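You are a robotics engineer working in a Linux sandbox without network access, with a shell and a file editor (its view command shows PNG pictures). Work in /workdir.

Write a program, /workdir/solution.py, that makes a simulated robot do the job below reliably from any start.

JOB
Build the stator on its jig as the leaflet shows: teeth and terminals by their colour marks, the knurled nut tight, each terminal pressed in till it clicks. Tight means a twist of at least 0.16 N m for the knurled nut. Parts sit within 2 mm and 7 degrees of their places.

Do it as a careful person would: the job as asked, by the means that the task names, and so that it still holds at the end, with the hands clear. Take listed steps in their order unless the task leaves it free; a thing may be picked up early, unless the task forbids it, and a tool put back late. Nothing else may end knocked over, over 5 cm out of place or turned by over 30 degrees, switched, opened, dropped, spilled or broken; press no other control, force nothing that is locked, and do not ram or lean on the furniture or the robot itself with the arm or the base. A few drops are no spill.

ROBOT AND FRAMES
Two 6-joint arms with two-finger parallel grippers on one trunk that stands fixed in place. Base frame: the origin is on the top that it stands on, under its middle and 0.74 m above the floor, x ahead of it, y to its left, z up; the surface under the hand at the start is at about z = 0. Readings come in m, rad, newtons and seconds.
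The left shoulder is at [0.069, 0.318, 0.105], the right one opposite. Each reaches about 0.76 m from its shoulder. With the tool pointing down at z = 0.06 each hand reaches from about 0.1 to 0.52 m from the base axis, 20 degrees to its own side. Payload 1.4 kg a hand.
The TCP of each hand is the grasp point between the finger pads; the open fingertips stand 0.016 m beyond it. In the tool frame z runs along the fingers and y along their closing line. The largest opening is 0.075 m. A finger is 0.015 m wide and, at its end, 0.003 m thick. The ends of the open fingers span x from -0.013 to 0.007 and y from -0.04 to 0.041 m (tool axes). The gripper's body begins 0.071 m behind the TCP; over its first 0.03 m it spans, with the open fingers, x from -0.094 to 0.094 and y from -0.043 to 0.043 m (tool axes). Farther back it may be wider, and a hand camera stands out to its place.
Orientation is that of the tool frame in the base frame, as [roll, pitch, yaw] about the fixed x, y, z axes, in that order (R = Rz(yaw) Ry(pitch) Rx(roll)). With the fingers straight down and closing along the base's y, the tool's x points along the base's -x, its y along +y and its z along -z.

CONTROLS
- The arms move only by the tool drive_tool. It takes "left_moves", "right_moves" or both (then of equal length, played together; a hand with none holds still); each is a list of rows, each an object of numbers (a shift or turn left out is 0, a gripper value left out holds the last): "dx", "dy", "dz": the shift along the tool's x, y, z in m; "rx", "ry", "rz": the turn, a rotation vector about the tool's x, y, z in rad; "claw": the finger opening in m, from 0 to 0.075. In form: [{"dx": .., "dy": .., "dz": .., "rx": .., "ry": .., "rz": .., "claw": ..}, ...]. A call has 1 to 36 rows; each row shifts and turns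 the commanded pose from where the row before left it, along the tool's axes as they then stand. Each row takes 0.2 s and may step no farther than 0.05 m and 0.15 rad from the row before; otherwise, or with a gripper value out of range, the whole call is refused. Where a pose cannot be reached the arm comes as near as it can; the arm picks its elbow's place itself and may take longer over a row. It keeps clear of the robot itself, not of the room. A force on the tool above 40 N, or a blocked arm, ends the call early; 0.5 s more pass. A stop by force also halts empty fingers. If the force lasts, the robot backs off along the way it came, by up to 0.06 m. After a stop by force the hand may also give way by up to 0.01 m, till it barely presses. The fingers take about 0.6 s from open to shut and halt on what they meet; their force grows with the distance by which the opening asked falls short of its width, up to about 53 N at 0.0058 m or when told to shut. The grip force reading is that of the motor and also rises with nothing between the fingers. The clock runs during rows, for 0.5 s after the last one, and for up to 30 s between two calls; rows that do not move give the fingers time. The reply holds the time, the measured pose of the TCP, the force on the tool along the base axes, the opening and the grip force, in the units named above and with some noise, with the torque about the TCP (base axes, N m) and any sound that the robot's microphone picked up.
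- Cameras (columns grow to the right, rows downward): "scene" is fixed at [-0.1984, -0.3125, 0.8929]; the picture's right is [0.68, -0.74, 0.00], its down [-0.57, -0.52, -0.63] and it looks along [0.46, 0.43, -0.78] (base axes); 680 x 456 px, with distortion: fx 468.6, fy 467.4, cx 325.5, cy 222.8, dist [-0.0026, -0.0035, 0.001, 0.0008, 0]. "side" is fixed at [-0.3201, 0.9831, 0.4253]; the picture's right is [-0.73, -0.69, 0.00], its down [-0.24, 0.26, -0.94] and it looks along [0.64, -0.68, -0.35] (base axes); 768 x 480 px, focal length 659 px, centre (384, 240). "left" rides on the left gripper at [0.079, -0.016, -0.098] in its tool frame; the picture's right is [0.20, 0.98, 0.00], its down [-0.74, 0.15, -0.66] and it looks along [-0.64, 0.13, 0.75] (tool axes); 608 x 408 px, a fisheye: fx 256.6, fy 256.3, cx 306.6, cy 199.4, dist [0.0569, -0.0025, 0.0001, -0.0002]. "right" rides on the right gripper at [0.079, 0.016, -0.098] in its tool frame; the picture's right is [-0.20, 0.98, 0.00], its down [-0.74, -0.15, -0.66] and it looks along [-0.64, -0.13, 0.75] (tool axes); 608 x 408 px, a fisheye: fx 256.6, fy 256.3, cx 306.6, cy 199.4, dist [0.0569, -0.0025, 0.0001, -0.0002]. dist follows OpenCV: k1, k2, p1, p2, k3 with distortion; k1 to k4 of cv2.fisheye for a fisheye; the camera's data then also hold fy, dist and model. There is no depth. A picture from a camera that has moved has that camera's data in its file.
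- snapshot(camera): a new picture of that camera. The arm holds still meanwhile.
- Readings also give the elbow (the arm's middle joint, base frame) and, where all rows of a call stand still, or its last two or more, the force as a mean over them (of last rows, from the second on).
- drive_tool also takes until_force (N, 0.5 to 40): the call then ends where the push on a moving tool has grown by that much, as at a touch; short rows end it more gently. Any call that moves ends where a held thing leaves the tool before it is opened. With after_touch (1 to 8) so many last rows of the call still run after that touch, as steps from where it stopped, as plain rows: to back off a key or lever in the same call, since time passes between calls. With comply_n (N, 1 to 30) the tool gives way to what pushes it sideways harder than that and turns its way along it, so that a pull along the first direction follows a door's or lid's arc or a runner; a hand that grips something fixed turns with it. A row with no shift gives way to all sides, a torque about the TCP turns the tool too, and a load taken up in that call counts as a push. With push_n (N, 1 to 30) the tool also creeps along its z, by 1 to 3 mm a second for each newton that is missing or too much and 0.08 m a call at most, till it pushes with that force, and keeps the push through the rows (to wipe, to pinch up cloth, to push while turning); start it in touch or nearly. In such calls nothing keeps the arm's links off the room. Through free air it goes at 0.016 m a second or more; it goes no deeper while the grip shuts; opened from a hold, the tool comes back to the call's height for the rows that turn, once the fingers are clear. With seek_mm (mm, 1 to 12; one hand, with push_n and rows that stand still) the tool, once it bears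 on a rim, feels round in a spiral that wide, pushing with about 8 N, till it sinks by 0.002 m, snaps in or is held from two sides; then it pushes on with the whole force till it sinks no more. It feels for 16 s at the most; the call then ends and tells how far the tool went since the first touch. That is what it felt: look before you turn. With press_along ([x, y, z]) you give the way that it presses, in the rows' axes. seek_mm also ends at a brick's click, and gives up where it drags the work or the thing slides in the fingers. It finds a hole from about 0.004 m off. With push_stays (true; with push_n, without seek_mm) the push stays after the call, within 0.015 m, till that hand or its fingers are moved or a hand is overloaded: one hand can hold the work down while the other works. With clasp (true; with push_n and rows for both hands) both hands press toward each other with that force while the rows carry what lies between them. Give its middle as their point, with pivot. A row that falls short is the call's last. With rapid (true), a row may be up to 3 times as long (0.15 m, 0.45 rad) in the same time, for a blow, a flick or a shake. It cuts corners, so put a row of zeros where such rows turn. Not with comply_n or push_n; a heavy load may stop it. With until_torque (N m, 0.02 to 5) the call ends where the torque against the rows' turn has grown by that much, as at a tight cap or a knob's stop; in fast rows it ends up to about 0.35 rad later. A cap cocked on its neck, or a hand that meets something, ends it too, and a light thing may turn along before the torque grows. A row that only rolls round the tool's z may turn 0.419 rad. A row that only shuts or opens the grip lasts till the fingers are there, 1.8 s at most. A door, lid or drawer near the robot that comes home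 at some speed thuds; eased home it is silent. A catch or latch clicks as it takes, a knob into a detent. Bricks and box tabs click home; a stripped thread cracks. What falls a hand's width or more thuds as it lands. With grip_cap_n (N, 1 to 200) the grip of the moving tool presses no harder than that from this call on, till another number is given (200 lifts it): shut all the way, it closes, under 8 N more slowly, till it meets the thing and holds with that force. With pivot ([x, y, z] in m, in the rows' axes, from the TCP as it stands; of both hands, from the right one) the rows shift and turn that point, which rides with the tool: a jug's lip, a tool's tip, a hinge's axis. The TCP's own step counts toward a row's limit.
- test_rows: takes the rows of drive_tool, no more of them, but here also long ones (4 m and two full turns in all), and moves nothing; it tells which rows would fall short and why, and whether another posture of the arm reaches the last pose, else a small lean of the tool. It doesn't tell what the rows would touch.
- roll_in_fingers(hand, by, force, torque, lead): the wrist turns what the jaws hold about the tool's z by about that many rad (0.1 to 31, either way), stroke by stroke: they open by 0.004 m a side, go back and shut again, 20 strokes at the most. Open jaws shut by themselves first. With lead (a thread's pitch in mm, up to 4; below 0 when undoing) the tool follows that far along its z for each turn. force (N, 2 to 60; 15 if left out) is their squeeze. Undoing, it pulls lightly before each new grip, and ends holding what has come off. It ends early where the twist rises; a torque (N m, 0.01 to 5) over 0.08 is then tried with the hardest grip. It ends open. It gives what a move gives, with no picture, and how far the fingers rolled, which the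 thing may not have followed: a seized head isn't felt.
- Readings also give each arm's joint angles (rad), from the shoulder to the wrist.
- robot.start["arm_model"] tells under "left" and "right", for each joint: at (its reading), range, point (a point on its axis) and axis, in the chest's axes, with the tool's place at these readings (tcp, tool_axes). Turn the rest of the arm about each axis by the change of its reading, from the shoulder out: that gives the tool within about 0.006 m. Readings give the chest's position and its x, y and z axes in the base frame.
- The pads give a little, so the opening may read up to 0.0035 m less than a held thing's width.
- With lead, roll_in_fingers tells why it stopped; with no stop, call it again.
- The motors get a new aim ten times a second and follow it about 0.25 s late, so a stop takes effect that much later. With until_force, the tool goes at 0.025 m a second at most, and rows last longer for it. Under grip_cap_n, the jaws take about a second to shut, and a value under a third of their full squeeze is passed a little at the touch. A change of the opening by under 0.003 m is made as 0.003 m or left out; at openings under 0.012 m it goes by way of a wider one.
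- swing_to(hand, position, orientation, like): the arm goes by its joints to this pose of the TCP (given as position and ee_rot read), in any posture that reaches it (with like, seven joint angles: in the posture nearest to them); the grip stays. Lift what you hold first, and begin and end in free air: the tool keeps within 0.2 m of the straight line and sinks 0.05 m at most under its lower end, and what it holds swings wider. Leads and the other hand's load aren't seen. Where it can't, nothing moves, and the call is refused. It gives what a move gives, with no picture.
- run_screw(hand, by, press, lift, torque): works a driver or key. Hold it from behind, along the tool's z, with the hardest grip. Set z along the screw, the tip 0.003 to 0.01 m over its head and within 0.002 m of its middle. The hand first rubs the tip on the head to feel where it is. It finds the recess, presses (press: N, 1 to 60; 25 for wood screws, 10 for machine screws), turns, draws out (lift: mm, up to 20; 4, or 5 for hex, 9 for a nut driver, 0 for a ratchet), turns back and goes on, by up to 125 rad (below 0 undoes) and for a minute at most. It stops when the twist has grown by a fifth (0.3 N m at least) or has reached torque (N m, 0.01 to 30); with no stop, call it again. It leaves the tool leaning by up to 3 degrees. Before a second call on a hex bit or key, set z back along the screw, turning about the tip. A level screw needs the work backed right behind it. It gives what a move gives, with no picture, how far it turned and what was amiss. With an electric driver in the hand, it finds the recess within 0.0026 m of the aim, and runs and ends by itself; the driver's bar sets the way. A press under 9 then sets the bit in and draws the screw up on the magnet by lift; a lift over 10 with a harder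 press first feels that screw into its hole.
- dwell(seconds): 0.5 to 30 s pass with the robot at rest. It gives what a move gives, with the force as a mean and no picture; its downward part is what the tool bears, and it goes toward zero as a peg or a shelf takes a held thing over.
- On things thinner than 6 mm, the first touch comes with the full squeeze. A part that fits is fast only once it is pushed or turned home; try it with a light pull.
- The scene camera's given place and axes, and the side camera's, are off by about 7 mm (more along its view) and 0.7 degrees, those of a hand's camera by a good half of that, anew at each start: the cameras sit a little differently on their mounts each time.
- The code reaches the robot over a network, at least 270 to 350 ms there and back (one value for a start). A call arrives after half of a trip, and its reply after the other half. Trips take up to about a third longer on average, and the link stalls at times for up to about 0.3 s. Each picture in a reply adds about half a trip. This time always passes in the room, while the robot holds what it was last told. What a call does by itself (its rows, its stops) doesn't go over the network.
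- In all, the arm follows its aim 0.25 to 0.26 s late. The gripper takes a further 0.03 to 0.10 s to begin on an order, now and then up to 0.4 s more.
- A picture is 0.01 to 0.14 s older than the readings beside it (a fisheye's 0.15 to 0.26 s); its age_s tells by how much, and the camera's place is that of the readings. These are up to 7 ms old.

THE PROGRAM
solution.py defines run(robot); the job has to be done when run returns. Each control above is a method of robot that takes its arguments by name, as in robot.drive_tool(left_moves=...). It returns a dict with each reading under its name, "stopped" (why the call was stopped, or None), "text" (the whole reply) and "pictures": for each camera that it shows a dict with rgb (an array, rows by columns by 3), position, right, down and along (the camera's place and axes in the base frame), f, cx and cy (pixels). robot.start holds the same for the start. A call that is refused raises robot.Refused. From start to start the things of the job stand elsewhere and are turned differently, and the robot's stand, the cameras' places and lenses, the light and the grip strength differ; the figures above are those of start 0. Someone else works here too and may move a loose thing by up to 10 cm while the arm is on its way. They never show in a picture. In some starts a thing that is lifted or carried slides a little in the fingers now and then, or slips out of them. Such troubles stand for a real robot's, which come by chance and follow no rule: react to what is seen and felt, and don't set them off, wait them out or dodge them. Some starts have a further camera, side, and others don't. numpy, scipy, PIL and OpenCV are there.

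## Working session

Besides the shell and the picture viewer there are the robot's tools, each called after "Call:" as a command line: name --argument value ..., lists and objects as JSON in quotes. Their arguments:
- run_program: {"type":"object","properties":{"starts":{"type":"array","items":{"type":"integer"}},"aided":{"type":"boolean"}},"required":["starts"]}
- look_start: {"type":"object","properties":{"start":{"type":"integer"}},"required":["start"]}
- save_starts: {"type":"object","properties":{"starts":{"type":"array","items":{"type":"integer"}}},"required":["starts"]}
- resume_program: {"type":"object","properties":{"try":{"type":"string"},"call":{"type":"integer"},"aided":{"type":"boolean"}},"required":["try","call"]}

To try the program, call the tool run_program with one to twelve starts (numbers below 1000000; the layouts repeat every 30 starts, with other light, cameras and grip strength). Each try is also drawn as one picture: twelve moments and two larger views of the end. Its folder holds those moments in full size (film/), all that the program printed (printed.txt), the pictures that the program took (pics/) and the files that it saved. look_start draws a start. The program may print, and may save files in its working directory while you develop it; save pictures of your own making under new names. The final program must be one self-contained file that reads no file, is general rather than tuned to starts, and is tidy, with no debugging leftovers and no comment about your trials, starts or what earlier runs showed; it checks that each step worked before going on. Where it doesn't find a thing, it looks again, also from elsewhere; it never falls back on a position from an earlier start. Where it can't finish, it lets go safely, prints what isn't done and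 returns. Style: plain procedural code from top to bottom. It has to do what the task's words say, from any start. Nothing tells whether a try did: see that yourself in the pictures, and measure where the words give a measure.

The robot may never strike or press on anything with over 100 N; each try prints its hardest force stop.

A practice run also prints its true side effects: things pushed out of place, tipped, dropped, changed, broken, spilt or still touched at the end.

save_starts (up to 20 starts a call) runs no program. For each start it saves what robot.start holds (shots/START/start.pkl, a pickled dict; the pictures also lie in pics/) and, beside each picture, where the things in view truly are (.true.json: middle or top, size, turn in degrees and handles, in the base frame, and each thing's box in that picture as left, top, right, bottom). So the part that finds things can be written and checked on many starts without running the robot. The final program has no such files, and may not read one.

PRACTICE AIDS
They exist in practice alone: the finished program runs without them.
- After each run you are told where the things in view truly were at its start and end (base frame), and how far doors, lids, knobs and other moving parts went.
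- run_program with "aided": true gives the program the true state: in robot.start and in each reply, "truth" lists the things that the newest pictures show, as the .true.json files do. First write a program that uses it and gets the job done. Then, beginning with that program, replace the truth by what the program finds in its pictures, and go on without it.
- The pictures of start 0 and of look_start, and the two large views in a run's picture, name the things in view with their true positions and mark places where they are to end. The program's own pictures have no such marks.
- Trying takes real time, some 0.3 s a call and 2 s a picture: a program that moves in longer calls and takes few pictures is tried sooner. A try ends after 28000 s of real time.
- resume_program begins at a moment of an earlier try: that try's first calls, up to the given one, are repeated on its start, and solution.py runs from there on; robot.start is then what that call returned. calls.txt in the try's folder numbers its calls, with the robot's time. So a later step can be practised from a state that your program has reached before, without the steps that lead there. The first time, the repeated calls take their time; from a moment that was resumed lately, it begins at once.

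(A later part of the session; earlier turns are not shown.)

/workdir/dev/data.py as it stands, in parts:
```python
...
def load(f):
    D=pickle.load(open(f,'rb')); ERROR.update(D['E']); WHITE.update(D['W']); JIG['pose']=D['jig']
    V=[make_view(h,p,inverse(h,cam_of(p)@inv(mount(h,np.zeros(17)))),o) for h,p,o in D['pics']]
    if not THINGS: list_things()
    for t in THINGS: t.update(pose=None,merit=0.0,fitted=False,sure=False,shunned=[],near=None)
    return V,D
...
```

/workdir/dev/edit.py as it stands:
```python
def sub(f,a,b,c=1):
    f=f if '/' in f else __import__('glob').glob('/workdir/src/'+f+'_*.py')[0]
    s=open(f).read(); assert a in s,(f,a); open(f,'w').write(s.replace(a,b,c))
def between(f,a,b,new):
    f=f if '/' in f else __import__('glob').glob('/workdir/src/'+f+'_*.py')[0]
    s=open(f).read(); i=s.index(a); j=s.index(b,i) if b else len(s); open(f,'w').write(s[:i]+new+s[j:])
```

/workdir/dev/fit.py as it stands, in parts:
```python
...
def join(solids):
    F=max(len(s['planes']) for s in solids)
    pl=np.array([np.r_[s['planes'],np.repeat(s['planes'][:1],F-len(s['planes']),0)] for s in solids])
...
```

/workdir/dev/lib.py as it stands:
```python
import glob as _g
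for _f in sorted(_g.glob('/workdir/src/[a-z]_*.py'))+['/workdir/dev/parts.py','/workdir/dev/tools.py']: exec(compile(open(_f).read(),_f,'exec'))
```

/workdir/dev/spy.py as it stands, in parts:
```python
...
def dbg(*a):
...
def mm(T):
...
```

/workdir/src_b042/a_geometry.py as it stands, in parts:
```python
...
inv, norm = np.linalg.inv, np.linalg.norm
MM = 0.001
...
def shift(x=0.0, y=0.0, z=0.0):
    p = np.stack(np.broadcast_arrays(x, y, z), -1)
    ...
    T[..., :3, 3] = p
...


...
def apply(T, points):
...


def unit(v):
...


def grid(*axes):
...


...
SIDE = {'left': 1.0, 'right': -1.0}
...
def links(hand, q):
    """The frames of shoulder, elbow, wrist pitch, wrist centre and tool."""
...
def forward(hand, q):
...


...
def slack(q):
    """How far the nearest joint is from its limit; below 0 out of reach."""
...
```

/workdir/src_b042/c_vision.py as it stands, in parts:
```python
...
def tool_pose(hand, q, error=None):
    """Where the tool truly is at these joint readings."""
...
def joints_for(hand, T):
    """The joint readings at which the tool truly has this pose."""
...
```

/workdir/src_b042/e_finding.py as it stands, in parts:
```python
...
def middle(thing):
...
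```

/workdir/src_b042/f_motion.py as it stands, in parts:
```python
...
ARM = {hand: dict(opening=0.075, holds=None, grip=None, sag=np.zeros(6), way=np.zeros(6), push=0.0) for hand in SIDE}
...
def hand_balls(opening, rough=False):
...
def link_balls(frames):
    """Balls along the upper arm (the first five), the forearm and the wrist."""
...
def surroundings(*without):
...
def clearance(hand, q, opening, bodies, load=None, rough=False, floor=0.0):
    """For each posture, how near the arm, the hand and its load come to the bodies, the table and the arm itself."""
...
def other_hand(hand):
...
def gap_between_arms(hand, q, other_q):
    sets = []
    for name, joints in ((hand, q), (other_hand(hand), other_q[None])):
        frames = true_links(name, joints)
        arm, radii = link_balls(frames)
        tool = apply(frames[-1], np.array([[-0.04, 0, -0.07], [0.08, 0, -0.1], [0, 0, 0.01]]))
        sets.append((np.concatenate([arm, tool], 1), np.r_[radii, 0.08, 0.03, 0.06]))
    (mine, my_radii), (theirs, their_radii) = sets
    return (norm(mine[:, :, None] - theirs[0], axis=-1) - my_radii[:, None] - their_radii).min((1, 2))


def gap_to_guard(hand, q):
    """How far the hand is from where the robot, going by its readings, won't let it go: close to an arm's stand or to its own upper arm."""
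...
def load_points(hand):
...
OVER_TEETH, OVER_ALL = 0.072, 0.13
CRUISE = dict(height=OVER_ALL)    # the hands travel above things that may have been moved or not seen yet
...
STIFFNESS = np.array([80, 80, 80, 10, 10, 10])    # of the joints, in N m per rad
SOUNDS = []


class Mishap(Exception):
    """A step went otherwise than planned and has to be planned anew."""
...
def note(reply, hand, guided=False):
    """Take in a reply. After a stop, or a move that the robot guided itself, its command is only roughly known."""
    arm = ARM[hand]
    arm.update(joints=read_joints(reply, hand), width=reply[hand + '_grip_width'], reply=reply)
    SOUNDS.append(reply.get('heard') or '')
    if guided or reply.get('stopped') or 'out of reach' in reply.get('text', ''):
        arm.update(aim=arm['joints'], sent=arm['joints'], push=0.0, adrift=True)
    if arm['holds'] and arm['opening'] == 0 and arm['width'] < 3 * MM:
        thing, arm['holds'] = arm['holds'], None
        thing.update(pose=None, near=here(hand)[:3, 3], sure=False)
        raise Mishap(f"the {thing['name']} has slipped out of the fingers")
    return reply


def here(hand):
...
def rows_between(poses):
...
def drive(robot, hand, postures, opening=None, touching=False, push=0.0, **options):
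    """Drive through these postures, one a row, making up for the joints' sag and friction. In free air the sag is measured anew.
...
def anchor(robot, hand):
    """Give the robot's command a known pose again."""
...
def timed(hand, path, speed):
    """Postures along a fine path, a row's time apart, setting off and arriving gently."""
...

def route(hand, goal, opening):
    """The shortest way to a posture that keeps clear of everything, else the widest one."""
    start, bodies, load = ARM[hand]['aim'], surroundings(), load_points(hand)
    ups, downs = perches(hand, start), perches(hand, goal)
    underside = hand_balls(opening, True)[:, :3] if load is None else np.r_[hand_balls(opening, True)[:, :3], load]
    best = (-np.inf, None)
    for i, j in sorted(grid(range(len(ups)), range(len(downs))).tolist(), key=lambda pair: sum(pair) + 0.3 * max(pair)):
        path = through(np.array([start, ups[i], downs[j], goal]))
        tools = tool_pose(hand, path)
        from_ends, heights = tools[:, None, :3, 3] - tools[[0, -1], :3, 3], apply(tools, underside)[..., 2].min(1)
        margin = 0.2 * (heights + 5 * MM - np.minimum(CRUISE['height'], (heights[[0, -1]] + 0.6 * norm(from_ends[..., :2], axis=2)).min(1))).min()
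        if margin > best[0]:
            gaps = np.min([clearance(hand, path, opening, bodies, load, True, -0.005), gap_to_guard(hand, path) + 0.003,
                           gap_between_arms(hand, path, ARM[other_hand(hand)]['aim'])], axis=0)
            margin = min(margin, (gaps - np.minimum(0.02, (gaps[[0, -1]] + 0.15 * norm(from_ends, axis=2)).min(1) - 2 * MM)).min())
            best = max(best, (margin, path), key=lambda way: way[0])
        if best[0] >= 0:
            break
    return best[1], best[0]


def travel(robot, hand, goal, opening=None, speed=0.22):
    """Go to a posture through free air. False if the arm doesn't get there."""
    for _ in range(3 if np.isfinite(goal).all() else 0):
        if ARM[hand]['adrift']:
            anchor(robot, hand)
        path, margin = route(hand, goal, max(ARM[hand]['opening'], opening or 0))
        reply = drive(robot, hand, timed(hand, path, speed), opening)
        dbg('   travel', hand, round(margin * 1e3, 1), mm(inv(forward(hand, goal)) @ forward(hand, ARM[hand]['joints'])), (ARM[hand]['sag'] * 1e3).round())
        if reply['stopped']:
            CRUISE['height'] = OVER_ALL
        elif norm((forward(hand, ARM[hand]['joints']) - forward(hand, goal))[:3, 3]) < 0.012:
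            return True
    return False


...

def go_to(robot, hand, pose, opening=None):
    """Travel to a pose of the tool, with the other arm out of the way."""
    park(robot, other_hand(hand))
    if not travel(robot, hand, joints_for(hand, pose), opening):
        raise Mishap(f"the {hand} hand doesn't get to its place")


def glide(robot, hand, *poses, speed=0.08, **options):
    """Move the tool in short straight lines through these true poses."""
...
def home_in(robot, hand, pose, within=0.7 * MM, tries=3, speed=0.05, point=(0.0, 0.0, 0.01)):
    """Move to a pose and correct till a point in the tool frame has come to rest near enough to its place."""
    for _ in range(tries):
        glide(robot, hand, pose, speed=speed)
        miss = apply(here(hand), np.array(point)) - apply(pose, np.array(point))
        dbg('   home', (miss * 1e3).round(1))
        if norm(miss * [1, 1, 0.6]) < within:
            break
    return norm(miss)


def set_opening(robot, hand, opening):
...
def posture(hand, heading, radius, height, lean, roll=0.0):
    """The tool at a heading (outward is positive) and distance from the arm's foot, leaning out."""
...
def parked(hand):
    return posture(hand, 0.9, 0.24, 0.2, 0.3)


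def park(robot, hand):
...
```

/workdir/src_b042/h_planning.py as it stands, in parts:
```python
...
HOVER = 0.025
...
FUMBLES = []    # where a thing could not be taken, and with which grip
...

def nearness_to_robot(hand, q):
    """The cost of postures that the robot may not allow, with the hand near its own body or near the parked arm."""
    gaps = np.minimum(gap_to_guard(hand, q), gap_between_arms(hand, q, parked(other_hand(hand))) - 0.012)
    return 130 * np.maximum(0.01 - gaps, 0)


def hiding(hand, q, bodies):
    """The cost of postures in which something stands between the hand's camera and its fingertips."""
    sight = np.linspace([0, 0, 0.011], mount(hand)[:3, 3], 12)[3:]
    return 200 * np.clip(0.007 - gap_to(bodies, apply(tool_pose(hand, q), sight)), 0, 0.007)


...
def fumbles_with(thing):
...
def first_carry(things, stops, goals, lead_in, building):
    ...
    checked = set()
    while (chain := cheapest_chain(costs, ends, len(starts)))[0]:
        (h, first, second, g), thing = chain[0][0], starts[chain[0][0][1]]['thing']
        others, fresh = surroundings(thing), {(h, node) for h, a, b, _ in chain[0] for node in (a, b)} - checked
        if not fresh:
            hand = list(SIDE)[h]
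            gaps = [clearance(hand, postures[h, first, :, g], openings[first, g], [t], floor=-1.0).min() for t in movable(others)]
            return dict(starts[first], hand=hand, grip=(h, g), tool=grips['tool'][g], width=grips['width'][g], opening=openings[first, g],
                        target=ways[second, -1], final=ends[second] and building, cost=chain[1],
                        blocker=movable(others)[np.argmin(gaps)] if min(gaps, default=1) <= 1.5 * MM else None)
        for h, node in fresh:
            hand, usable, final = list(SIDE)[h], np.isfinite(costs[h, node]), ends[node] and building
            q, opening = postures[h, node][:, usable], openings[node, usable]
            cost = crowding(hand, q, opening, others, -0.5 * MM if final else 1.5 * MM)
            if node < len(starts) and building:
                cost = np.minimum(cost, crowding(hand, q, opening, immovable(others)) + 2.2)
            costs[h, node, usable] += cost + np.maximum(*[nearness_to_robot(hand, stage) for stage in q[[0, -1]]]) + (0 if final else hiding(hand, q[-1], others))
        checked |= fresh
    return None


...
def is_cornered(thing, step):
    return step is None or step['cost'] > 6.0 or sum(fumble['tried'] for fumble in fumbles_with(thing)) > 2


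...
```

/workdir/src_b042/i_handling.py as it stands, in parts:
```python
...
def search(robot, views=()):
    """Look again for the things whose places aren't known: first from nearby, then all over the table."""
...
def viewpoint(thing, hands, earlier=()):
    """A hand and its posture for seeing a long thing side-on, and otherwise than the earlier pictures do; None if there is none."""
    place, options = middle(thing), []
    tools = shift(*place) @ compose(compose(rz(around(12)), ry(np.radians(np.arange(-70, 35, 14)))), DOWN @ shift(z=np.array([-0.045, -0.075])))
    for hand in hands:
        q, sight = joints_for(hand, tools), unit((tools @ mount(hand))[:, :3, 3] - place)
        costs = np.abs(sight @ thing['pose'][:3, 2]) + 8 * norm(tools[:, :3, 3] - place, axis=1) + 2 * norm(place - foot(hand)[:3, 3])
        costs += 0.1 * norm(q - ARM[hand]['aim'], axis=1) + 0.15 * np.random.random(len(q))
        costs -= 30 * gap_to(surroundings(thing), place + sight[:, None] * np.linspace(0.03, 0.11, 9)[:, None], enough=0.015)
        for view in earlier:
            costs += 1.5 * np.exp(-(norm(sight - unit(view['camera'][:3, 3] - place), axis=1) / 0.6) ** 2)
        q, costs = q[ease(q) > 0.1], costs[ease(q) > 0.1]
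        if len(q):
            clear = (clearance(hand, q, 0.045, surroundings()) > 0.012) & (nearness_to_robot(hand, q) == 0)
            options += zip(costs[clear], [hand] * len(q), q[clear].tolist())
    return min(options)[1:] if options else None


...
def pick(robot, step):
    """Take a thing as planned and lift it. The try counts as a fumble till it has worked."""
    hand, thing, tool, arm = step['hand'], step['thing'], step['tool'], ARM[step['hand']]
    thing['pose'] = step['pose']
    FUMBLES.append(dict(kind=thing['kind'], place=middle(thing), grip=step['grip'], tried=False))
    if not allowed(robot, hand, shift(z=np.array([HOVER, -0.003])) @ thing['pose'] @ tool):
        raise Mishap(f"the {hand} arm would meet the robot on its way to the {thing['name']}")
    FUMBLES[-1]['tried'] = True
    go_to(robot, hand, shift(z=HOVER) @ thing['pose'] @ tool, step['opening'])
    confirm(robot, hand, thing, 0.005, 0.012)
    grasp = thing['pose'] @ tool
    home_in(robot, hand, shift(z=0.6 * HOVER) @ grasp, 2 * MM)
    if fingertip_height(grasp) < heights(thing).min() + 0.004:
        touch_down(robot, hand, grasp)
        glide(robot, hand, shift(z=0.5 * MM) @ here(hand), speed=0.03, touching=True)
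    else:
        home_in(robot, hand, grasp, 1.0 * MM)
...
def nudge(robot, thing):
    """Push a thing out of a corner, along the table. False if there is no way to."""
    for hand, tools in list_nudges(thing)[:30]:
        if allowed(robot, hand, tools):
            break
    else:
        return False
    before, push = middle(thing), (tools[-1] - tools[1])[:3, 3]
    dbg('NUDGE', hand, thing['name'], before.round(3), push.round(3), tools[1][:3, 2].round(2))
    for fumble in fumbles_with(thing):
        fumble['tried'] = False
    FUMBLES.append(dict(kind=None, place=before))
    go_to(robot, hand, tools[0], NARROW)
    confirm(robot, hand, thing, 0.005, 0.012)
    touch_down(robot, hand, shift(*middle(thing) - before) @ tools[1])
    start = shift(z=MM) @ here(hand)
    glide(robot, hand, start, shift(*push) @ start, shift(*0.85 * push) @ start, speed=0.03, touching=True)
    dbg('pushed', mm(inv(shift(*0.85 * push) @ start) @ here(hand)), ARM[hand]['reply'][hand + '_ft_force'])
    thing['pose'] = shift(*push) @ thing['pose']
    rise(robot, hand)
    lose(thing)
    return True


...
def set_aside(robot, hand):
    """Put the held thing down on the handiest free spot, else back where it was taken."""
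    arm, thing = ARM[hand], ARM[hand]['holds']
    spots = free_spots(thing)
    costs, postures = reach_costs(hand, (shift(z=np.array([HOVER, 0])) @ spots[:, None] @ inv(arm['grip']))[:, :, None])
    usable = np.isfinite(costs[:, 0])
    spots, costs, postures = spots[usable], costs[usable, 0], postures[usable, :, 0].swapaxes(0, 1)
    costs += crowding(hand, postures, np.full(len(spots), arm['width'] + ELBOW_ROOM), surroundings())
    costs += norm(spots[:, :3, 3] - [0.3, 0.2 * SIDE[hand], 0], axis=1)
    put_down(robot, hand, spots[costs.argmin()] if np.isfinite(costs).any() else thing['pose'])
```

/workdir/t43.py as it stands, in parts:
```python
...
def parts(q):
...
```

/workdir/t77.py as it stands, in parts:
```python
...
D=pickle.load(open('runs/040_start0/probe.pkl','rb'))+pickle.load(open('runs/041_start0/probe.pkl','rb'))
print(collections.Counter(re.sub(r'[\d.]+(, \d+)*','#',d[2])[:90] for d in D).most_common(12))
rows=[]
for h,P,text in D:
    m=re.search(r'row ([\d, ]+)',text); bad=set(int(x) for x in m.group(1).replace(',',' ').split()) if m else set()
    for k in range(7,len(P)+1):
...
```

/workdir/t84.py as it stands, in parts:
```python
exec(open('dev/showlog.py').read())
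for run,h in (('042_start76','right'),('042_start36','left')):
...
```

Call:
run_program --starts '[0]'

```text
start 0: the program ran to its end; ended at 100 s after 238 calls; force stops 0; side effects: none; picture: runs/043_start0/film.png
truly, at the start (base frame, m): red wound tooth middle [0.349, 0.102, 0.031], turned -34.0 degrees; red wound tooth middle [0.156, 0.506, 0.031], turned -48.0 degrees; yellow wound tooth middle [0.073, 0.072, 0.031], turned -67.0 degrees; yellow wound tooth middle [0.341, 0.345, 0.031], turned 34.0 degrees; blue wound tooth middle [0.482, 0.086, 0.031], turned 68.0 degrees; blue wound tooth middle [0.455, 0.284, 0.031], turned 31.0 degrees; red wound tooth middle [0.454, 0.381, 0.031], turned 131.0 degrees; red wound tooth middle [0.522, -0.056, 0.031], turned -151.0 degrees; yellow wound tooth middle [0.169, 0.434, 0.031], turned -169.0 degrees; yellow wound tooth middle [0.328, 0.014, 0.031], turned 7.0 degrees; blue wound tooth middle [0.461, 0.336, 0.031], turned -91.0 degrees; blue wound tooth middle [0.411, 0.129, 0.031], turned -113.0 degrees; stator sleeve middle [0.381, 0.62, 0.015], turned 32.0 degrees; centring mandrel middle [0.448, 0.461, 0.041], turned -89.0 degrees; connection board middle [0.417, -0.02, 0.008], turned -85.0 degrees; knurled nut middle [0.341, -0.177, 0.01], turned -69.0 degrees
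truly, at the end (base frame, m): red wound tooth middle [0.349, 0.102, 0.031], turned -34.0 degrees; red wound tooth middle [0.156, 0.506, 0.031], turned -48.0 degrees; yellow wound tooth middle [0.073, 0.072, 0.031], turned -67.0 degrees; yellow wound tooth middle [0.341, 0.345, 0.031], turned 34.0 degrees; blue wound tooth middle [0.482, 0.086, 0.031], turned 68.0 degrees; blue wound tooth middle [0.455, 0.284, 0.031], turned 31.0 degrees; red wound tooth middle [0.454, 0.381, 0.031], turned 131.0 degrees; red wound tooth middle [0.522, -0.056, 0.031], turned -151.0 degrees; yellow wound tooth middle [0.169, 0.434, 0.031], turned -169.0 degrees; yellow wound tooth middle [0.328, 0.014, 0.031], turned 7.0 degrees; blue wound tooth middle [0.461, 0.336, 0.031], turned -91.0 degrees; blue wound tooth middle [0.411, 0.129, 0.031], turned -113.0 degrees; stator sleeve middle [0.381, 0.62, 0.015], turned 32.0 degrees; centring mandrel middle [0.448, 0.461, 0.041], turned -89.0 degrees; connection board middle [0.417, -0.02, 0.008], turned -85.0 degrees; knurled nut middle [0.341, -0.177, 0.01], turned -69.0 degrees
```

```bash
cd /workdir; export OMP_NUM_THREADS=1 OPENBLAS_NUM_THREADS=1; cat > t85.py <<'EOF'
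exec(open('dev/showlog.py').read())
import re,collections
D=pickle.load(open('runs/043_start0/probe.pkl','rb'))
print(collections.Counter(re.sub(r'[\d.]+(, \d+)*','#',d[2])[:70] for d in D).most_common(12))
Q=[];O=[];bad=[]
for h,P,text,qo in D:
    m=re.search(r'row ([\d, ]+)',text); B=set(int(x) for x in m.group(1).replace(',',' ').split()) if m else set()
    for k in range(7,len(P)+1):
        if (k-7)%3==2: continue
        if k not in B: Q.append(P[k-1]);O.append(qo);bad.append(0)
        elif k-1 not in B and (k-7)%3==1: Q.append(P[k-1]);O.append(qo);bad.append(1)
Q+=[[1.49,0.72,0.95,1.2,2.16,-1.91],[1.6,0.77,1.17,0.99,2.23,-1.93]]; O+=[parked('left')]*2; bad+=[1,1]
Q,O,bad=np.array(Q),np.array(O),np.array(bad,bool); print(len(Q),bad.sum())
pickle.dump((Q,O,bad),open('v/probe4.pkl','wb'))
g=np.array([gap_between_arms('left',q[None],o)[0] for q,o in zip(Q,O)])
for lo in range(0,90,6):
    m=(g*1e3>=lo)&(g*1e3<lo+6); print(lo,m.sum(),bad[m].sum())
def seg(P,a,b):
    d=b-a; t=np.clip(((P-a)*d).sum(-1)/(d*d).sum(-1),0,1); return norm(P-a-t[...,None]*d,axis=-1)
B=hand_balls(0.02,True); nf=len(B)-13; fr=links('left',Q); A,r=link_balls(fr); fo=links('right',O)
P=np.concatenate([apply(fr[-1],B[:,:3]),A[:,5:]],1); R=np.r_[B[:,3],r[5:]]
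groups=[slice(0,nf),slice(nf,nf+3),slice(nf+3,nf+6),slice(nf+6,nf+9),slice(nf+9,nf+10),slice(nf+10,nf+11),slice(nf+11,nf+13),slice(nf+13,nf+16),slice(nf+16,nf+18),slice(nf+18,nf+19)]
names=['finger','palm0','palm1','palm2','motor','bracket','camera','forearm','pitch','wrist']
up=fo[0][:,None]; parts=dict(upper=seg(P,fo[0][:,None,:3,3],fo[1][:,None,:3,3])-0.04)
Fe=np.array([(parts[k]-R)[:,g].min(1) for k in parts for g in groups]).T; lab=[k+':'+n for k in parts for n in names]
def loss(x): 
    g=(Fe-x).min(1); return (bad*np.logaddexp(0,np.minimum(g,0.015)/0.002)+~bad*np.logaddexp(0,-np.maximum(g,-0.015)/0.002)).sum()
x=np.full(len(lab),0.02)
for it in range(6):
    for i in range(len(x)):
        c=np.arange(-0.03,0.08,0.001); l=[]
        for v in c: x[i]=v; l.append(loss(x))
        x[i]=c[np.argmin(l)]
g=(Fe-x).min(1); print(loss(x),'missed',(bad&(g>0)).sum(),'of',bad.sum(),'false',(~bad&(g<0)).sum(),'of',(~bad).sum())
act=(Fe-x).argmin(1)
for i,n in enumerate(lab): print(n,round(x[i]*1e3),((act==i)&(g<0)&bad).sum(),((act==i)&(g<0)&~bad).sum())
print(np.sort(g[bad&(g>0)]*1e3).round(),(Fe[-2:]*1e3).round())
EOF
python3 t85.py
```

```text
[('every row is in reach', 189), ('left hand would fall short: row # (row #: the arm would meet the other', 19), ('left hand would fall short: row # (row #: the arm would meet the robot', 10), ('right hand would fall short: row # (row #: the arm would meet the robo', 7), ('right hand would fall short: row # (row #: the arm would meet the othe', 4), ("left hand would fall short: row # (row #: the arm can't take that pose", 1)]
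3159 39
0 92 8
6 98 8
12 114 9
18 100 5
24 124 4
30 135 2
36 130 3
42 131 0
48 140 0
54 168 0
60 194 0
66 257 0
72 190 0
78 109 0
84 102 0
126.40876645884647 missed 21 of 39 false 13 of 3120
upper:finger -30 0 0
upper:palm0 -30 0 0
upper:palm1 -30 0 0
upper:palm2 26 0 0
upper:motor 50 10 10
upper:bracket 38 1 3
upper:camera -30 0 0
upper:forearm 79 5 0
upper:pitch 27 2 0
upper:wrist -30 0 0
[ 0.  0.  0.  1.  1.  1.  2.  2.  2.  3.  4.  4.  5.  8.  9. 10. 11. 14. 14. 17. 91.] [[ 74.  52.  63.  79.  67. 113. 135. 110.  53.  51.]
 [ 54.  49.  40.  39.  54.  65.  70. 101.  47.  48.]]
```

```bash
cd /workdir; export OMP_NUM_THREADS=1 OPENBLAS_NUM_THREADS=1; cat >> t85.py <<'EOF'
print(names)
T=fr[-1]
for i in np.nonzero(bad)[0]:
    z=np.linspace(0,0.264,12); U=apply(fo[0][i],np.c_[0*z,0*z,z]); W=fr[3][i,:3,3]; k=norm(U-(W+T[i,:3,3])/2,axis=1).argmin()
    print(Q[i].round(1),T[i,:3,3].round(2),(Fe[i]*1e3).round().astype(int),round(gap_to_guard('left',Q[i][None])[0]*1e3),'other in tool',(apply(inv(T[i]),U[k])*1e3).round(),k,O[i,0].round(1))
EOF
python3 t85.py | tail -41
```

```text
 [ 54.  49.  40.  39.  54.  65.  70. 101.  47.  48.]]
['finger', 'palm0', 'palm1', 'palm2', 'motor', 'bracket', 'camera', 'forearm', 'pitch', 'wrist']
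[1.5 0.9 0.7 1.3 2.2 1.4] [ 0.17 -0.2   0.07] [58 83 61 43 52 52 46 79 29 30] 13 other in tool [  35. -113. -117.] 2 -0.9
[1.6 1.  0.8 1.5 2.4 0.4] [ 0.18 -0.13  0.05] [ 84  49  76 106  56 144 190  61   8  34] 11 other in tool [-162.  -50. -156.] 1 -0.9
[1.5 0.9 0.7 1.3 2.4 0.7] [ 0.18 -0.17  0.1 ] [ 72  45  49  60  45 105 128  79  24  25] 35 other in tool [ -72. -126. -122.] 3 -0.9
[1.5 0.8 0.9 1.2 2.1 0.7] [ 0.13 -0.17  0.07] [ 52  29  39  57  46 113 141  87  32  33] 25 other in tool [ -94. -115. -104.] 3 -0.9
[ 1.5  0.7  1.   1.3  1.2 -1.3] [ 0.07 -0.18  0.12] [ 50  34  39  52  59 117 135 117  59  58] 25 other in tool [-73. 125. -61.] 5 -0.9
[ 1.5  0.7  0.9  1.3  1.9 -0. ] [ 0.14 -0.15  0.13] [ 53  29  62  95  61 153 195 116  56  54] 35 other in tool [-167.  -58.  -71.] 5 -0.9
[1.6 0.8 1.  1.3 2.4 1.3] [ 0.12 -0.18  0.1 ] [ 57  41  40  46  52 101 112  97  43  47] 34 other in tool [ -55. -129.  -89.] 4 -0.9
[1.5 0.7 1.  1.1 1.9 1.3] [ 0.11 -0.22  0.11] [ 32  60  39  26  53  67  70 115  54  48] 26 other in tool [  10. -114.  -68.] 4 -0.9
[1.4 0.9 0.9 1.1 2.2 2. ] [ 0.24 -0.22  0.06] [110 165 135 104 101  43   7 117  74  74] 16 other in tool [ 137.   -8. -151.] 1 -0.9
[ 1.6  0.6  0.8  1.4  1.6 -1.2] [ 0.07 -0.17  0.17] [ 55  44  43  52  64 111 129 128  64  61] 35 other in tool [-60. 133. -63.] 7 -0.9
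[ 1.6  0.9  0.7  1.5  1.6 -1.1] [ 0.1  -0.17  0.08] [ 49  29  38  56  46 108 137  75  21  32] 17 other in tool [-87. 118. -95.] 3 -0.9
[ 1.5  0.7  0.8  1.4  1.6 -1.6] [ 0.14 -0.18  0.16] [ 52  36  46  63  64 124 149 118  60  59] 35 other in tool [-90. 126. -62.] 6 -0.9
[1.5 0.6 0.9 1.3 1.9 1.9] [ 0.1  -0.21  0.16] [ 36  94  63  35  67  42  23 128  65  61] 35 other in tool [ 65. -87. -64.] 6 -0.9
[ 1.5  0.8  0.8  1.2  1.9 -0.6] [ 0.16 -0.19  0.12] [ 36  14  48  82  39 134 181  95  36  32] 35 other in tool [-157.   -7.  -69.] 4 -0.9
[ 1.5  1.   0.8  1.4  2.  -0.2] [ 0.18 -0.13  0.05] [ 81  48  80 112  61 149 196  74  25  37] 12 other in tool [-176.  -46. -135.] 1 -0.9
[1.5 0.8 0.8 1.2 2.4 1. ] [ 0.18 -0.21  0.12] [56 50 40 36 38 72 78 85 25 21] 33 other in tool [ -26. -118. -122.] 4 -0.9
[1.5 0.8 1.1 1.  2.4 1.1] [ 0.18 -0.18  0.04] [80 72 63 59 60 91 98 94 41 41] 8 other in tool [ -24. -139. -131.] 1 -0.9
[1.6 0.6 1.2 0.8 2.3 1.7] [ 0.14 -0.24  0.16] [ 27  78  49  21  52  32  12 134  63  51] 35 other in tool [ 58. -76. -77.] 5 -0.9
[ 1.5  1.   0.8  1.1  2.5 -0.5] [ 0.26 -0.17  0.06] [105  68  92 119  57 140 188  75  26  26] 35 other in tool [-164.  -27. -175.] 0 -0.9
[ 1.7  1.   0.7  1.5  2.4 -1.1] [ 0.17 -0.18  0.12] [43 21 33 49 40 81 99 65 14 34] 8 other in tool [ -73.  113. -115.] 3 -0.9
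[1.5 0.9 0.7 1.4 1.6 0.5] [ 0.09 -0.16  0.1 ] [ 37  18  37  63  48 121 155  90  39  40] 26 other in tool [-115. -101.  -81.] 4 -0.9
[1.6 0.8 0.8 1.3 2.3 1.6] [ 0.12 -0.21  0.13] [29 55 35 20 42 57 55 95 36 35] 35 other in tool [  10. -108.  -87.] 5 -0.9
[1.6 0.8 0.7 1.4 2.2 1.7] [ 0.11 -0.21  0.12] [30 58 37 21 43 55 54 89 33 34] 35 other in tool [  10. -108.  -96.] 5 -0.9
[1.5 0.7 0.8 1.3 2.1 1.7] [ 0.14 -0.22  0.16] [ 38  86  58  32  56  39  22 114  51  46] 35 other in tool [ 56. -92. -92.] 6 -0.9
[1.5 0.9 0.7 1.2 2.5 1. ] [ 0.18 -0.22  0.12] [51 46 35 30 30 63 67 79 17 13] 23 other in tool [ -23. -109. -125.] 4 -0.9
[ 1.8  0.9  0.8  1.5  2.4 -1.7] [ 0.12 -0.19  0.11] [44 80 57 36 70 39 11 93 50 73] 14 other in tool [ 49. 107. -81.] 3 -0.9
[ 1.5  0.9  1.1  0.9  2.3 -1.5] [ 0.24 -0.19  0.05] [ 82  49  66  89  58 120 151  91  39  39] 10 other in tool [-123.  106. -142.] 0 -0.9
[ 1.5  1.2  0.7  1.5  2.5 -0.4] [ 0.24 -0.13  0.05] [126  87 107 131  69 144 185  60  11  36] 25 other in tool [-157.   34. -204.] 0 -0.9
[1.5 1.  0.6 1.5 2.1 1.2] [ 0.14 -0.18  0.05] [65 65 51 45 49 75 87 69 20 27] 15 other in tool [ -10. -131. -109.] 1 -0.9
[1.5 0.1 1.8 0.3 1.5 0.7] [ 0.07 -0.17  0.15] [ 80  94 103 117 141 192 202 269 188 166] 35 other in tool [ -89. -111.   64.] 5 -1.3
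[ 1.5  1.   0.7  1.4  1.6 -0.2] [ 0.11 -0.16  0.05] [ 50  27  61  95  52 147 193  95  42  44] 7 other in tool [-170.  -22.  -92.] 2 -1.3
[1.5 0.9 0.6 1.3 2.  0.1] [ 0.16 -0.19  0.11] [ 45  22  45  72  51 133 167 109  49  44] 35 other in tool [-130.  -95.  -88.] 4 -1.3
[1.5 1.  0.7 1.3 2.4 0.7] [ 0.18 -0.19  0.06] [ 67  39  43  55  41 102 123  83  25  25] 23 other in tool [ -68. -125. -114.] 1 -1.3
[1.5 0.9 0.9 1.1 2.5 0.8] [ 0.19 -0.18  0.06] [ 79  50  55  65  52 109 128  98  39  37] 24 other in tool [ -71. -132. -125.] 1 -1.3
[ 1.4  1.2  0.7  1.3  2.5 -0.8] [ 0.27 -0.16  0.05] [140 101 119 141  77 150 191  79  33  40] 35 other in tool [-155.   28. -221.] 0 -1.3
[1.5 0.9 0.6 0.9 2.3 0.1] [ 0.23 -0.25  0.15] [ 66  38  40  49  34  92 108 106  34  19] 35 other in tool [ -73. -108. -135.] 5 -1.3
[1.6 0.9 0.6 1.5 2.1 1.1] [ 0.1  -0.18  0.11] [ 49  30  38  53  53 116 136 105  50  50] 25 other in tool [ -81. -122.  -73.] 4 -1.3
[ 1.5  0.7  1.   1.2  2.2 -1.9] [ 0.23 -0.2   0.16] [ 74  52  63  79  67 113 135 110  53  51] 35 other in tool [ -86.  137. -128.] 5 -0.9
[ 1.6  0.8  1.2  1.   2.2 -1.9] [ 0.18 -0.21  0.09] [ 54  49  40  39  54  65  70 101  47  48] -7 other in tool [-19. 127. -99.] 2 -0.9
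```

```bash
cd /workdir; export OMP_NUM_THREADS=1 OPENBLAS_NUM_THREADS=1; cat > t86.py <<'EOF'
exec(open('dev/showlog.py').read())
Q,O,bad=pickle.load(open('v/probe4.pkl','rb'))
def seg(P,a,b):
    d=b-a; t=np.clip(((P-a)*d).sum(-1)/(d*d).sum(-1),0,1); return norm(P-a-t[...,None]*d,axis=-1)
fr=links('left',Q); fo=links('right',O); T=fr[-1]
def D(pts): return seg(apply(T,np.array(pts,float)),fo[0][:,None,:3,3],fo[1][:,None,:3,3]).min(1)
for name,pts in dict(axis=[[-0.044,0,z] for z in np.linspace(-0.07,-0.17,6)],ball=[[-0.044,0,-0.08]],rack=[[-0.044,y,-0.08] for y in (-0.03,0.03)],cam=[[0.08,0,-0.11]],tip=[[0,0,0]]).items():
    d=D(pts); print(name,' '.join(f"{lo}:{bad[m].sum()}/{m.sum()}" for lo in range(40,170,8) for m in [(d*1e3>=lo)&(d*1e3<lo+8)] if m.any()))
def model(x):
    x0,y0,z0,r0,z1,r1,cr,tr=x
    return np.min([D([[x0,y,z0] for y in (-y0,0,y0)])-r0,D([[-0.044,0,z] for z in np.linspace(-0.1,z1,4)])-r1,D([[0.08,0,-0.11]])-cr,D([[0,0,0]])-tr],0)
def loss(x):
    g=model(x); return (bad*np.logaddexp(0,np.minimum(g,0.012)/0.0015)+~bad*np.logaddexp(0,-np.maximum(g,-0.012)/0.0015)).sum()
x=np.array([-0.044,0.03,-0.08,0.1,-0.16,0.11,0.065,0.06]); rng=np.random.default_rng(0); L=loss(x)
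for it in range(3000):
    y=x+rng.standard_normal(len(x))*(rng.random(len(x))<0.3)*rng.choice([0.001,0.003,0.01]); l=loss(y)
    if l<L: x,L=y,l
g=model(x); print(L,(x*1e3).round(),'missed',(bad&(g>0)).sum(),'of',bad.sum(),'false',(~bad&(g<0)).sum()); print(np.sort(g[bad]*1e3).round(),g[-2:])
EOF
python3 t86.py
```

```text
axis 96:2/4 104:5/8 112:9/33 120:11/73 128:7/95 136:3/103 144:0/120 152:1/138 160:0/160 168:0/178
ball 112:2/12 120:12/56 128:8/91 136:7/79 144:5/105 152:1/121 160:0/124 168:1/180
rack 88:3/9 96:12/29 104:6/56 112:5/67 120:6/87 128:0/108 136:2/121 144:0/168 152:1/159 160:1/195 168:1/179
cam 64:1/5 72:0/9 80:2/17 88:1/25 96:1/25 104:0/31 112:0/41 120:3/60 128:0/58 136:3/62 144:1/67 152:1/70 160:0/73 168:2/77
tip 96:2/10 104:1/62 112:3/87 120:0/80 128:3/117 136:2/103 144:7/130 152:3/142 160:2/181 168:4/252
155.36144875984198 [  -8.    9.  -77.  107. -162.  123.   66.   43.] missed 20 of 39 false 18
[-24. -19. -16. -13. -13. -12. -10.  -9.  -9.  -7.  -7.  -6.  -6.  -5.  -4.  -3.  -2.  -0.  -0.   0.   1.   1.   1.   2.   3.   4.   5.   5.   6.   6.   6.   7.   7.   9.  14.  14.  15.  15.  80.] [0.014  0.0069]
```

```bash
cd /workdir; export OMP_NUM_THREADS=1 OPENBLAS_NUM_THREADS=1; cat > /tmp/ed.py <<'EOF'
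exec(open('/workdir/dev/edit.py').read())
sub('f','''        tool = apply(frames[-1], np.array([[-0.04, 0, -0.07], [0.08, 0, -0.1], [0, 0, 0.01]]))
        sets.append((np.concatenate([arm, tool], 1), np.r_[radii, 0.08, 0.03, 0.06]))''','''        tool = apply(frames[-1], np.array([[-0.044, 0, -0.07], [-0.044, 0, -0.15], [0.08, 0, -0.1], [0, 0, 0.0]]))
        sets.append((np.concatenate([arm, tool], 1), np.r_[radii, 0.085, 0.08, 0.035, 0.05]))''')
sub('f',"return posture(hand, 0.9, 0.24, 0.2, 0.3)","return posture(hand, 1.2, 0.32, 0.2, 0.4)")
sub('f','''SOUNDS = []
''','''SOUNDS = []
REFUSED = {hand: [] for hand in SIDE}    # postures that the robot, keeping clear of itself, has not allowed
''')
sub('f','''    if arm['holds'] and arm['opening'] == 0''','''    arm['barred'] = 'would meet' in reply.get('text', '')
    if arm['barred']:
        REFUSED[hand].append(arm['joints'])
    if arm['holds'] and arm['opening'] == 0''')
sub('f','''def route(hand, goal, opening):''','''def gap_to_robot(hand, q):
    return np.minimum(gap_to_guard(hand, q), gap_between_arms(hand, q, ARM[other_hand(hand)]['aim']))


def route(hand, goal, opening):''')
sub('f','''            gaps = np.min([clearance(hand, path, opening, bodies, load, True, -0.005), gap_to_guard(hand, path) + 0.003,
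                           gap_between_arms(hand, path, ARM[other_hand(hand)]['aim'])], axis=0)
''','''            gaps = np.minimum(clearance(hand, path, opening, bodies, load, True, -0.005), gap_to_robot(hand, path) + 0.003)
''')
between('f','def travel(robot','def go_to','''def back_off(robot, hand):
    """Leave the edge of what the robot allows, by a short move that leads away from its body and keeps clear of the things."""
    q = joints_for(hand, shift(*0.025 * unit(grid([-1, 0, 1], [-1, 0, 1], [0, 1])).T) @ here(hand))
    q = q[slack(q) > 0.01]
    room = clearance(hand, q, ARM[hand]['opening'], surroundings(), load_points(hand), floor=-0.005)
    merit = gap_to_robot(hand, q) + 3 * np.minimum(room, 0.006) + 0.004 * np.random.random(len(q))
    glide(robot, hand, *tool_pose(hand, q[np.argsort(-merit)[:1]]), speed=0.05)


def travel(robot, hand, goal, opening=None, speed=0.22):
    """Go to a posture through free air. False if the arm doesn't get there."""
    for _ in range(3 if np.isfinite(goal).all() else 0):
        if ARM[hand]['barred']:
            back_off(robot, hand)
        if ARM[hand]['adrift']:
            anchor(robot, hand)
        path, margin = route(hand, goal, max(ARM[hand]['opening'], opening or 0))
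        reply = drive(robot, hand, timed(hand, path, speed), opening)
        dbg('   travel', hand, round(margin * 1e3, 1), mm(inv(forward(hand, goal)) @ forward(hand, ARM[hand]['joints'])), (ARM[hand]['sag'] * 1e3).round())
        if reply['stopped']:
            CRUISE['height'] = OVER_ALL
        elif norm((forward(hand, ARM[hand]['joints']) - forward(hand, goal))[:3, 3]) < 0.012:
            return True
    return False


def allowed(robot, hand, tools, leeway=0.0):
    """Whether the robot lets the hand travel to these poses, and stray from the last by this much. A refusal is kept in mind."""
    park(robot, other_hand(hand))
    postures = joints_for(hand, np.r_[tools, shift(*leeway * unit(grid([-1], [-1, 1], [-0.5])).T) @ tools[-1]])
    path = route(hand, postures[0], ARM[hand]['opening'])[0]
    path = np.r_[[ARM[hand]['sent']], path[np.linspace(0, len(path) - 1, 12).astype(int)[1:]], postures[np.isfinite(postures).all(1)][1:]]
    if 'would meet' not in robot.test_rows(**{hand + '_moves': rows_between(forward(hand, path))})['text']:
        return True
    REFUSED[hand].append(postures[len(tools) - 1])
    return False


''')
sub('f','''        if norm(miss * [1, 1, 0.6]) < within:
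            break
    return norm(miss)
''','''        if norm(miss * [1, 1, 0.6]) < within:
            return
    if ARM[hand]['barred'] and norm(miss) > 3 * MM:
        raise Mishap(f"the robot doesn't let the {hand} hand get to its place")
''')
between('h','def nearness_to_robot','def hiding','''def nearness_to_robot(hand, q):
    """The cost of postures that the robot may not allow: near its own body or the parked arm, or like one that it has refused."""
    gaps = np.minimum(gap_to_guard(hand, q), gap_between_arms(hand, q, parked(other_hand(hand))))
    unlikeness = norm(q[:, None] - np.reshape(REFUSED[hand], (-1, 6)), axis=2).min(1, initial=9.0)
    return 130 * np.maximum(0.01 - gaps, 0) + 3 * np.exp(-(unlikeness / 0.3) ** 2)


''')
sub('h',"costs[h, node, usable] += cost + np.maximum(*[nearness_to_robot(hand, stage) for stage in q[[0, -1]]])","costs[h, node, usable] += cost + np.maximum(nearness_to_robot(hand, q[0]), nearness_to_robot(hand, q[-1]))")
sub('h',"sum(fumble['tried'] for fumble in fumbles_with(thing)) > 2","len(fumbles_with(thing)) > 2")
sub('h',"target=ways[second, -1], final=","onward=ways[second] @ grips['tool'][g], target=ways[second, -1], final=")
sub('i',"(nearness_to_robot(hand, q) == 0)","(nearness_to_robot(hand, q) < 0.3)")
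sub('i','''    FUMBLES.append(dict(kind=thing['kind'], place=middle(thing), grip=step['grip'], tried=False))
    if not allowed(robot, hand, shift(z=np.array([HOVER, -0.003])) @ thing['pose'] @ tool):
        raise Mishap(f"the {hand} arm would meet the robot on its way to the {thing['name']}")
    FUMBLES[-1]['tried'] = True
''','''    if not (allowed(robot, hand, shift(z=np.array([HOVER, -0.003])) @ thing['pose'] @ tool) and allowed(robot, hand, step['onward'], 0.006)):
        raise Mishap(f"the {hand} arm would meet the robot, carrying the {thing['name']} that way")
    FUMBLES.append(dict(kind=thing['kind'], place=middle(thing), grip=step['grip']))
''')
sub('i','''    for fumble in fumbles_with(thing):
        fumble['tried'] = False
    FUMBLES.append''','''    for fumble in fumbles_with(thing):
        fumble['kind'] = None
    FUMBLES.append''')
sub('i',"    costs += norm(spots[:, :3, 3] - [0.3, 0.2 * SIDE[hand], 0], axis=1)","    costs += nearness_to_robot(hand, postures[-1]) + norm(spots[:, :3, 3] - [0.3, 0.2 * SIDE[hand], 0], axis=1)")
EOF
python3 /tmp/ed.py; grep -n "home_in(" src/*.py | grep -v "^src/.*:    home_in\|def home_in\|:        home_in\|:            home_in"; python3 - <<'EOF'
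exec(open('dev/showlog.py').read())
print(parked('left').round(2),forward('left',parked('left'))[:3,3])
EOF
for s in 76 61 80 55 39 36; do echo == $s; grep -n "PLAN\|MISHAP\|NUDGE\|CORNERED\|search\|missing\|fall short" runs/042_start$s/debug.txt | grep -v "doesn't get to its" | sed 's/np.float64//g; s/array//g' | cut -d: -f2- | cut -c1-130 | grep -B1 -A3 "MISHAP\|NUDGE\|CORNERED" | head -70; done
```

```text
[-1.2   0.02  1.52  1.21  1.57  0.  ] [0.176  0.5983 0.2   ]
== 76
[164] PLAN left blue tooth [0.167 0.242 0.031] up 6 1.3 [0.13  0.606 0.   ]
[182] CORNERED red tooth None
[183] NUDGE left red tooth [0.139 0.302 0.031] [-0.    -0.085  0.   ] [-0.64  0.   -0.77]
[185] MISHAP the red tooth lies otherwise than it seemed
[186] CORNERED red tooth None
[187] NUDGE left red tooth [0.126 0.305 0.027] [-0.    -0.085  0.   ] [-0.64  0.   -0.77]
[202] search [('red tooth', ([0.145, 0.231, 0.031]), (0.78))]
[202] PLAN left red tooth [0.145 0.231 0.031] up 13 3.0 [0.205 0.591 0.   ]
[212] MISHAP the red tooth has slipped out of the fingers
[222] search [('red tooth', ([0.181, 0.203, 0.012]), (0.77))]
[226] PLAN right yellow tooth [0.164 0.193 0.032] up 3 1.1 [ 0.325 -0.279  0.   ]
[230] MISHAP the yellow tooth isn't where it was seen
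[241] search [('yellow tooth', ([0.157, 0.19 , 0.031]), (0.69))]
[241] PLAN left yellow tooth [0.157 0.19  0.031] up 44 1.2 [0.205 0.591 0.   ]
[260] PLAN right red tooth [0.181 0.204 0.016] lying 59 3.2 [ 0.145 -0.129  0.   ]
[264] MISHAP the red tooth isn't where it was seen
[275] search [('red tooth', ([0.18 , 0.203, 0.011]), (0.75))]
[280] PLAN left red tooth [0.18  0.204 0.016] lying 62 3.2 [0.145 0.681 0.   ]
[289] MISHAP the fingers missed the red tooth
[294] PLAN right red tooth [0.178 0.204 0.016] lying 58 4.1 [ 0.175 -0.144  0.   ]
[304] MISHAP the red tooth isn't where it was seen
[314] search [('red tooth', ([0.18 , 0.203, 0.011]), (0.79))]
[318] CORNERED red tooth 4.318
[319] NUDGE left red tooth [0.179 0.204 0.016] [-0.019 -0.046  0.   ] [-0.26  0.   -0.97]
[337] search [('red tooth', ([0.162, 0.186, 0.012]), (0.78))]
[342] PLAN right red tooth [0.161 0.187 0.013] lying 87 3.0 [ 0.145 -0.129  0.   ]
[359] MISHAP the red tooth has slipped out of the fingers
[370] search [('red tooth', ([0.149, 0.176, 0.012]), (0.81))]
[375] PLAN right red tooth [0.148 0.177 0.012] lying 87 2.8 [ 0.145 -0.129  0.   ]
[403] PLAN right red tooth [ 0.326 -0.275  0.037] up 7 2.4 [ 0.145 -0.129  0.   ]
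== 61
[318] PLAN left blue tooth [ 0.146 -0.035  0.031] up 2 1.3 FINAL
[327] MISHAP the blue tooth has slipped out of the fingers
[338] search [('blue tooth', ([ 0.146, -0.032,  0.031]), (0.82))]
[338] PLAN left blue tooth [ 0.146 -0.032  0.031] up 4 1.7 FINAL
[359] PLAN right blue tooth [ 0.115 -0.168  0.031] up 2 2.4 [ 0.16  -0.105  0.   ]
[381] PLAN left blue tooth [ 0.163 -0.102  0.032] up 7 1.3 FINAL
[405] CORNERED blue tooth None
[406] NUDGE left blue tooth [0.112 0.357 0.031] [0.    0.085 0.   ] [-0.64  0.   -0.77]
[422] search [('blue tooth', ([0.108, 0.432, 0.031]), (0.97))]
[422] PLAN left blue tooth [0.108 0.432 0.031] up 7 1.6 FINAL
[446] PLAN left sleeve [0.259 0.649 0.014] up 17 1.1 FINAL
--
[552] PLAN left nut [ 0.16  -0.105  0.011] up 0 1.1 FINAL
[700] CORNERED blue terminal 6.719
[701] NUDGE right blue terminal [ 0.147 -0.261  0.006] [ 0.079 -0.033  0.   ] [-0.23 -0.41 -0.88]
[715] search [('blue terminal', ([ 0.247, -0.268,  0.006]), (1.09))]
[719] PLAN right blue terminal [ 0.243 -0.272  0.009] lying 8 2.3 [ 0.16  -0.124  0.006]
[741] PLAN left blue terminal [ 0.161 -0.106  0.006] lying 0 1.2 FINAL
== 80
[171] PLAN right red tooth [ 0.347 -0.288  0.035] up 2 1.4 FINAL
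[179] MISHAP the red tooth has slipped out of the fingers
[189] search [('red tooth', ([ 0.361, -0.314,  0.014]), (0.89))]
[193] PLAN right red tooth [ 0.36  -0.316  0.014] lying 36 2.9 [ 0.385 -0.376  0.   ]
[218] PLAN right red tooth [ 0.387 -0.38   0.034] up 2 1.4 FINAL
--
[286] PLAN left yellow tooth [0.45  0.028 0.03 ] up 8 1.4 FINAL
[298] MISHAP the yellow tooth has slipped out of the fingers
[308] search [('yellow tooth', ([0.4  , 0.088, 0.007]), (0.82))]
[308] PLAN right yellow tooth [0.114 0.167 0.031] up 3 1.5 FINAL
[345] PLAN left yellow tooth [0.399 0.089 0.011] lying 111 3.9 [0.115 0.595 0.009]
--
[615] PLAN left nut [ 0.189 -0.002  0.01 ] up 7 1.0 FINAL
[755] CORNERED blue terminal None
[757] NUDGE right blue terminal [ 0.128 -0.323  0.008] [ 0.033 -0.079  0.   ] [-0.64  0.   -0.77]
[772] search [('blue terminal', ([ 0.145, -0.39 ,  0.007]), (1.12))]
[776] PLAN right blue terminal [ 0.144 -0.391  0.012] lying 14 2.5 [ 0.185 -0.093  0.006]
[799] PLAN left blue terminal [ 0.176 -0.078  0.003] lying 0 1.3 FINAL
== 55
[471] PLAN right board [ 0.433 -0.166  0.01 ] up 16 1.5 FINAL
[481] MISHAP the board isn't where it was seen
[490] search [('board', ([ 0.433, -0.166,  0.01 ]), (1.01))]
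[490] PLAN right board [ 0.433 -0.166  0.01 ] up 16 2.9 FINAL
[516] PLAN left nut [ 0.293 -0.109  0.011] up 1 1.2 FINAL
== 39
[459] PLAN left nut [ 0.333 -0.099  0.01 ] up 8 1.1 FINAL
[608] MISHAP the blue terminal isn't where it was seen
[619] search [('blue terminal', ([ 0.132, -0.066,  0.008]), (1.0))]
[623] PLAN left blue terminal [ 0.135 -0.065  0.008] lying 0 1.2 FINAL
[661] PLAN right yellow terminal [ 0.093 -0.166  0.008] lying 13 2.6 [ 0.164 -0.124  0.006]
== 36
[242] PLAN right yellow tooth [ 0.129 -0.131  0.012] lying 95 4.0 [ 0.385 -0.319  0.013]
[259] MISHAP the yellow tooth has slipped out of the fingers
[271] search [('yellow tooth', ([ 0.09 , -0.183,  0.011]), (1.01))]
[275] PLAN left yellow tooth [ 0.091 -0.181  0.011] lying 114 4.5 [0.4   0.056 0.   ]
[277]   call test_rows left {} t None F None w None {'left hand would fall short': "row 11, 12 (row 11: the arm would meet the rob
[277] MISHAP the left arm would meet the robot on its way to the yellow tooth
[277] PLAN left yellow tooth [ 0.091 -0.181  0.011] lying 133 4.8 [0.355 0.082 0.009]
[298] PLAN right yellow tooth [0.348 0.05  0.012] lying 114 2.8 [ 0.13  -0.679  0.   ]
[324] PLAN right yellow tooth [ 0.133 -0.678  0.032] up 2 1.4 FINAL
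--
[572] PLAN right nut [ 0.32 -0.53  0.01] up 11 1.1 FINAL
[597] MISHAP the nut doesn't sit in its place
[605] search [('nut', ([ 0.191, -0.3  ,  0.024]), (0.62))]
[609] PLAN right nut [ 0.192 -0.297  0.022] up 49 2.5 [ 0.31  -0.409  0.   ]
[630] PLAN right nut [ 0.313 -0.404  0.009] up 0 1.1 FINAL
[768] MISHAP the blue terminal isn't where it was seen
[777] search [('blue terminal', ([ 0.256, -0.607,  0.006]), (0.92))]
[781] PLAN right blue terminal [ 0.256 -0.607  0.007] lying 8 2.2 [ 0.159 -0.554  0.006]
[805] PLAN right blue terminal [ 0.175 -0.545  0.005] lying 0 1.2 FINAL
--
[900] PLAN left red terminal [0.175 0.081 0.007] lying 0 3.6 FINAL
[1005] MISHAP the red terminal doesn't go in
```

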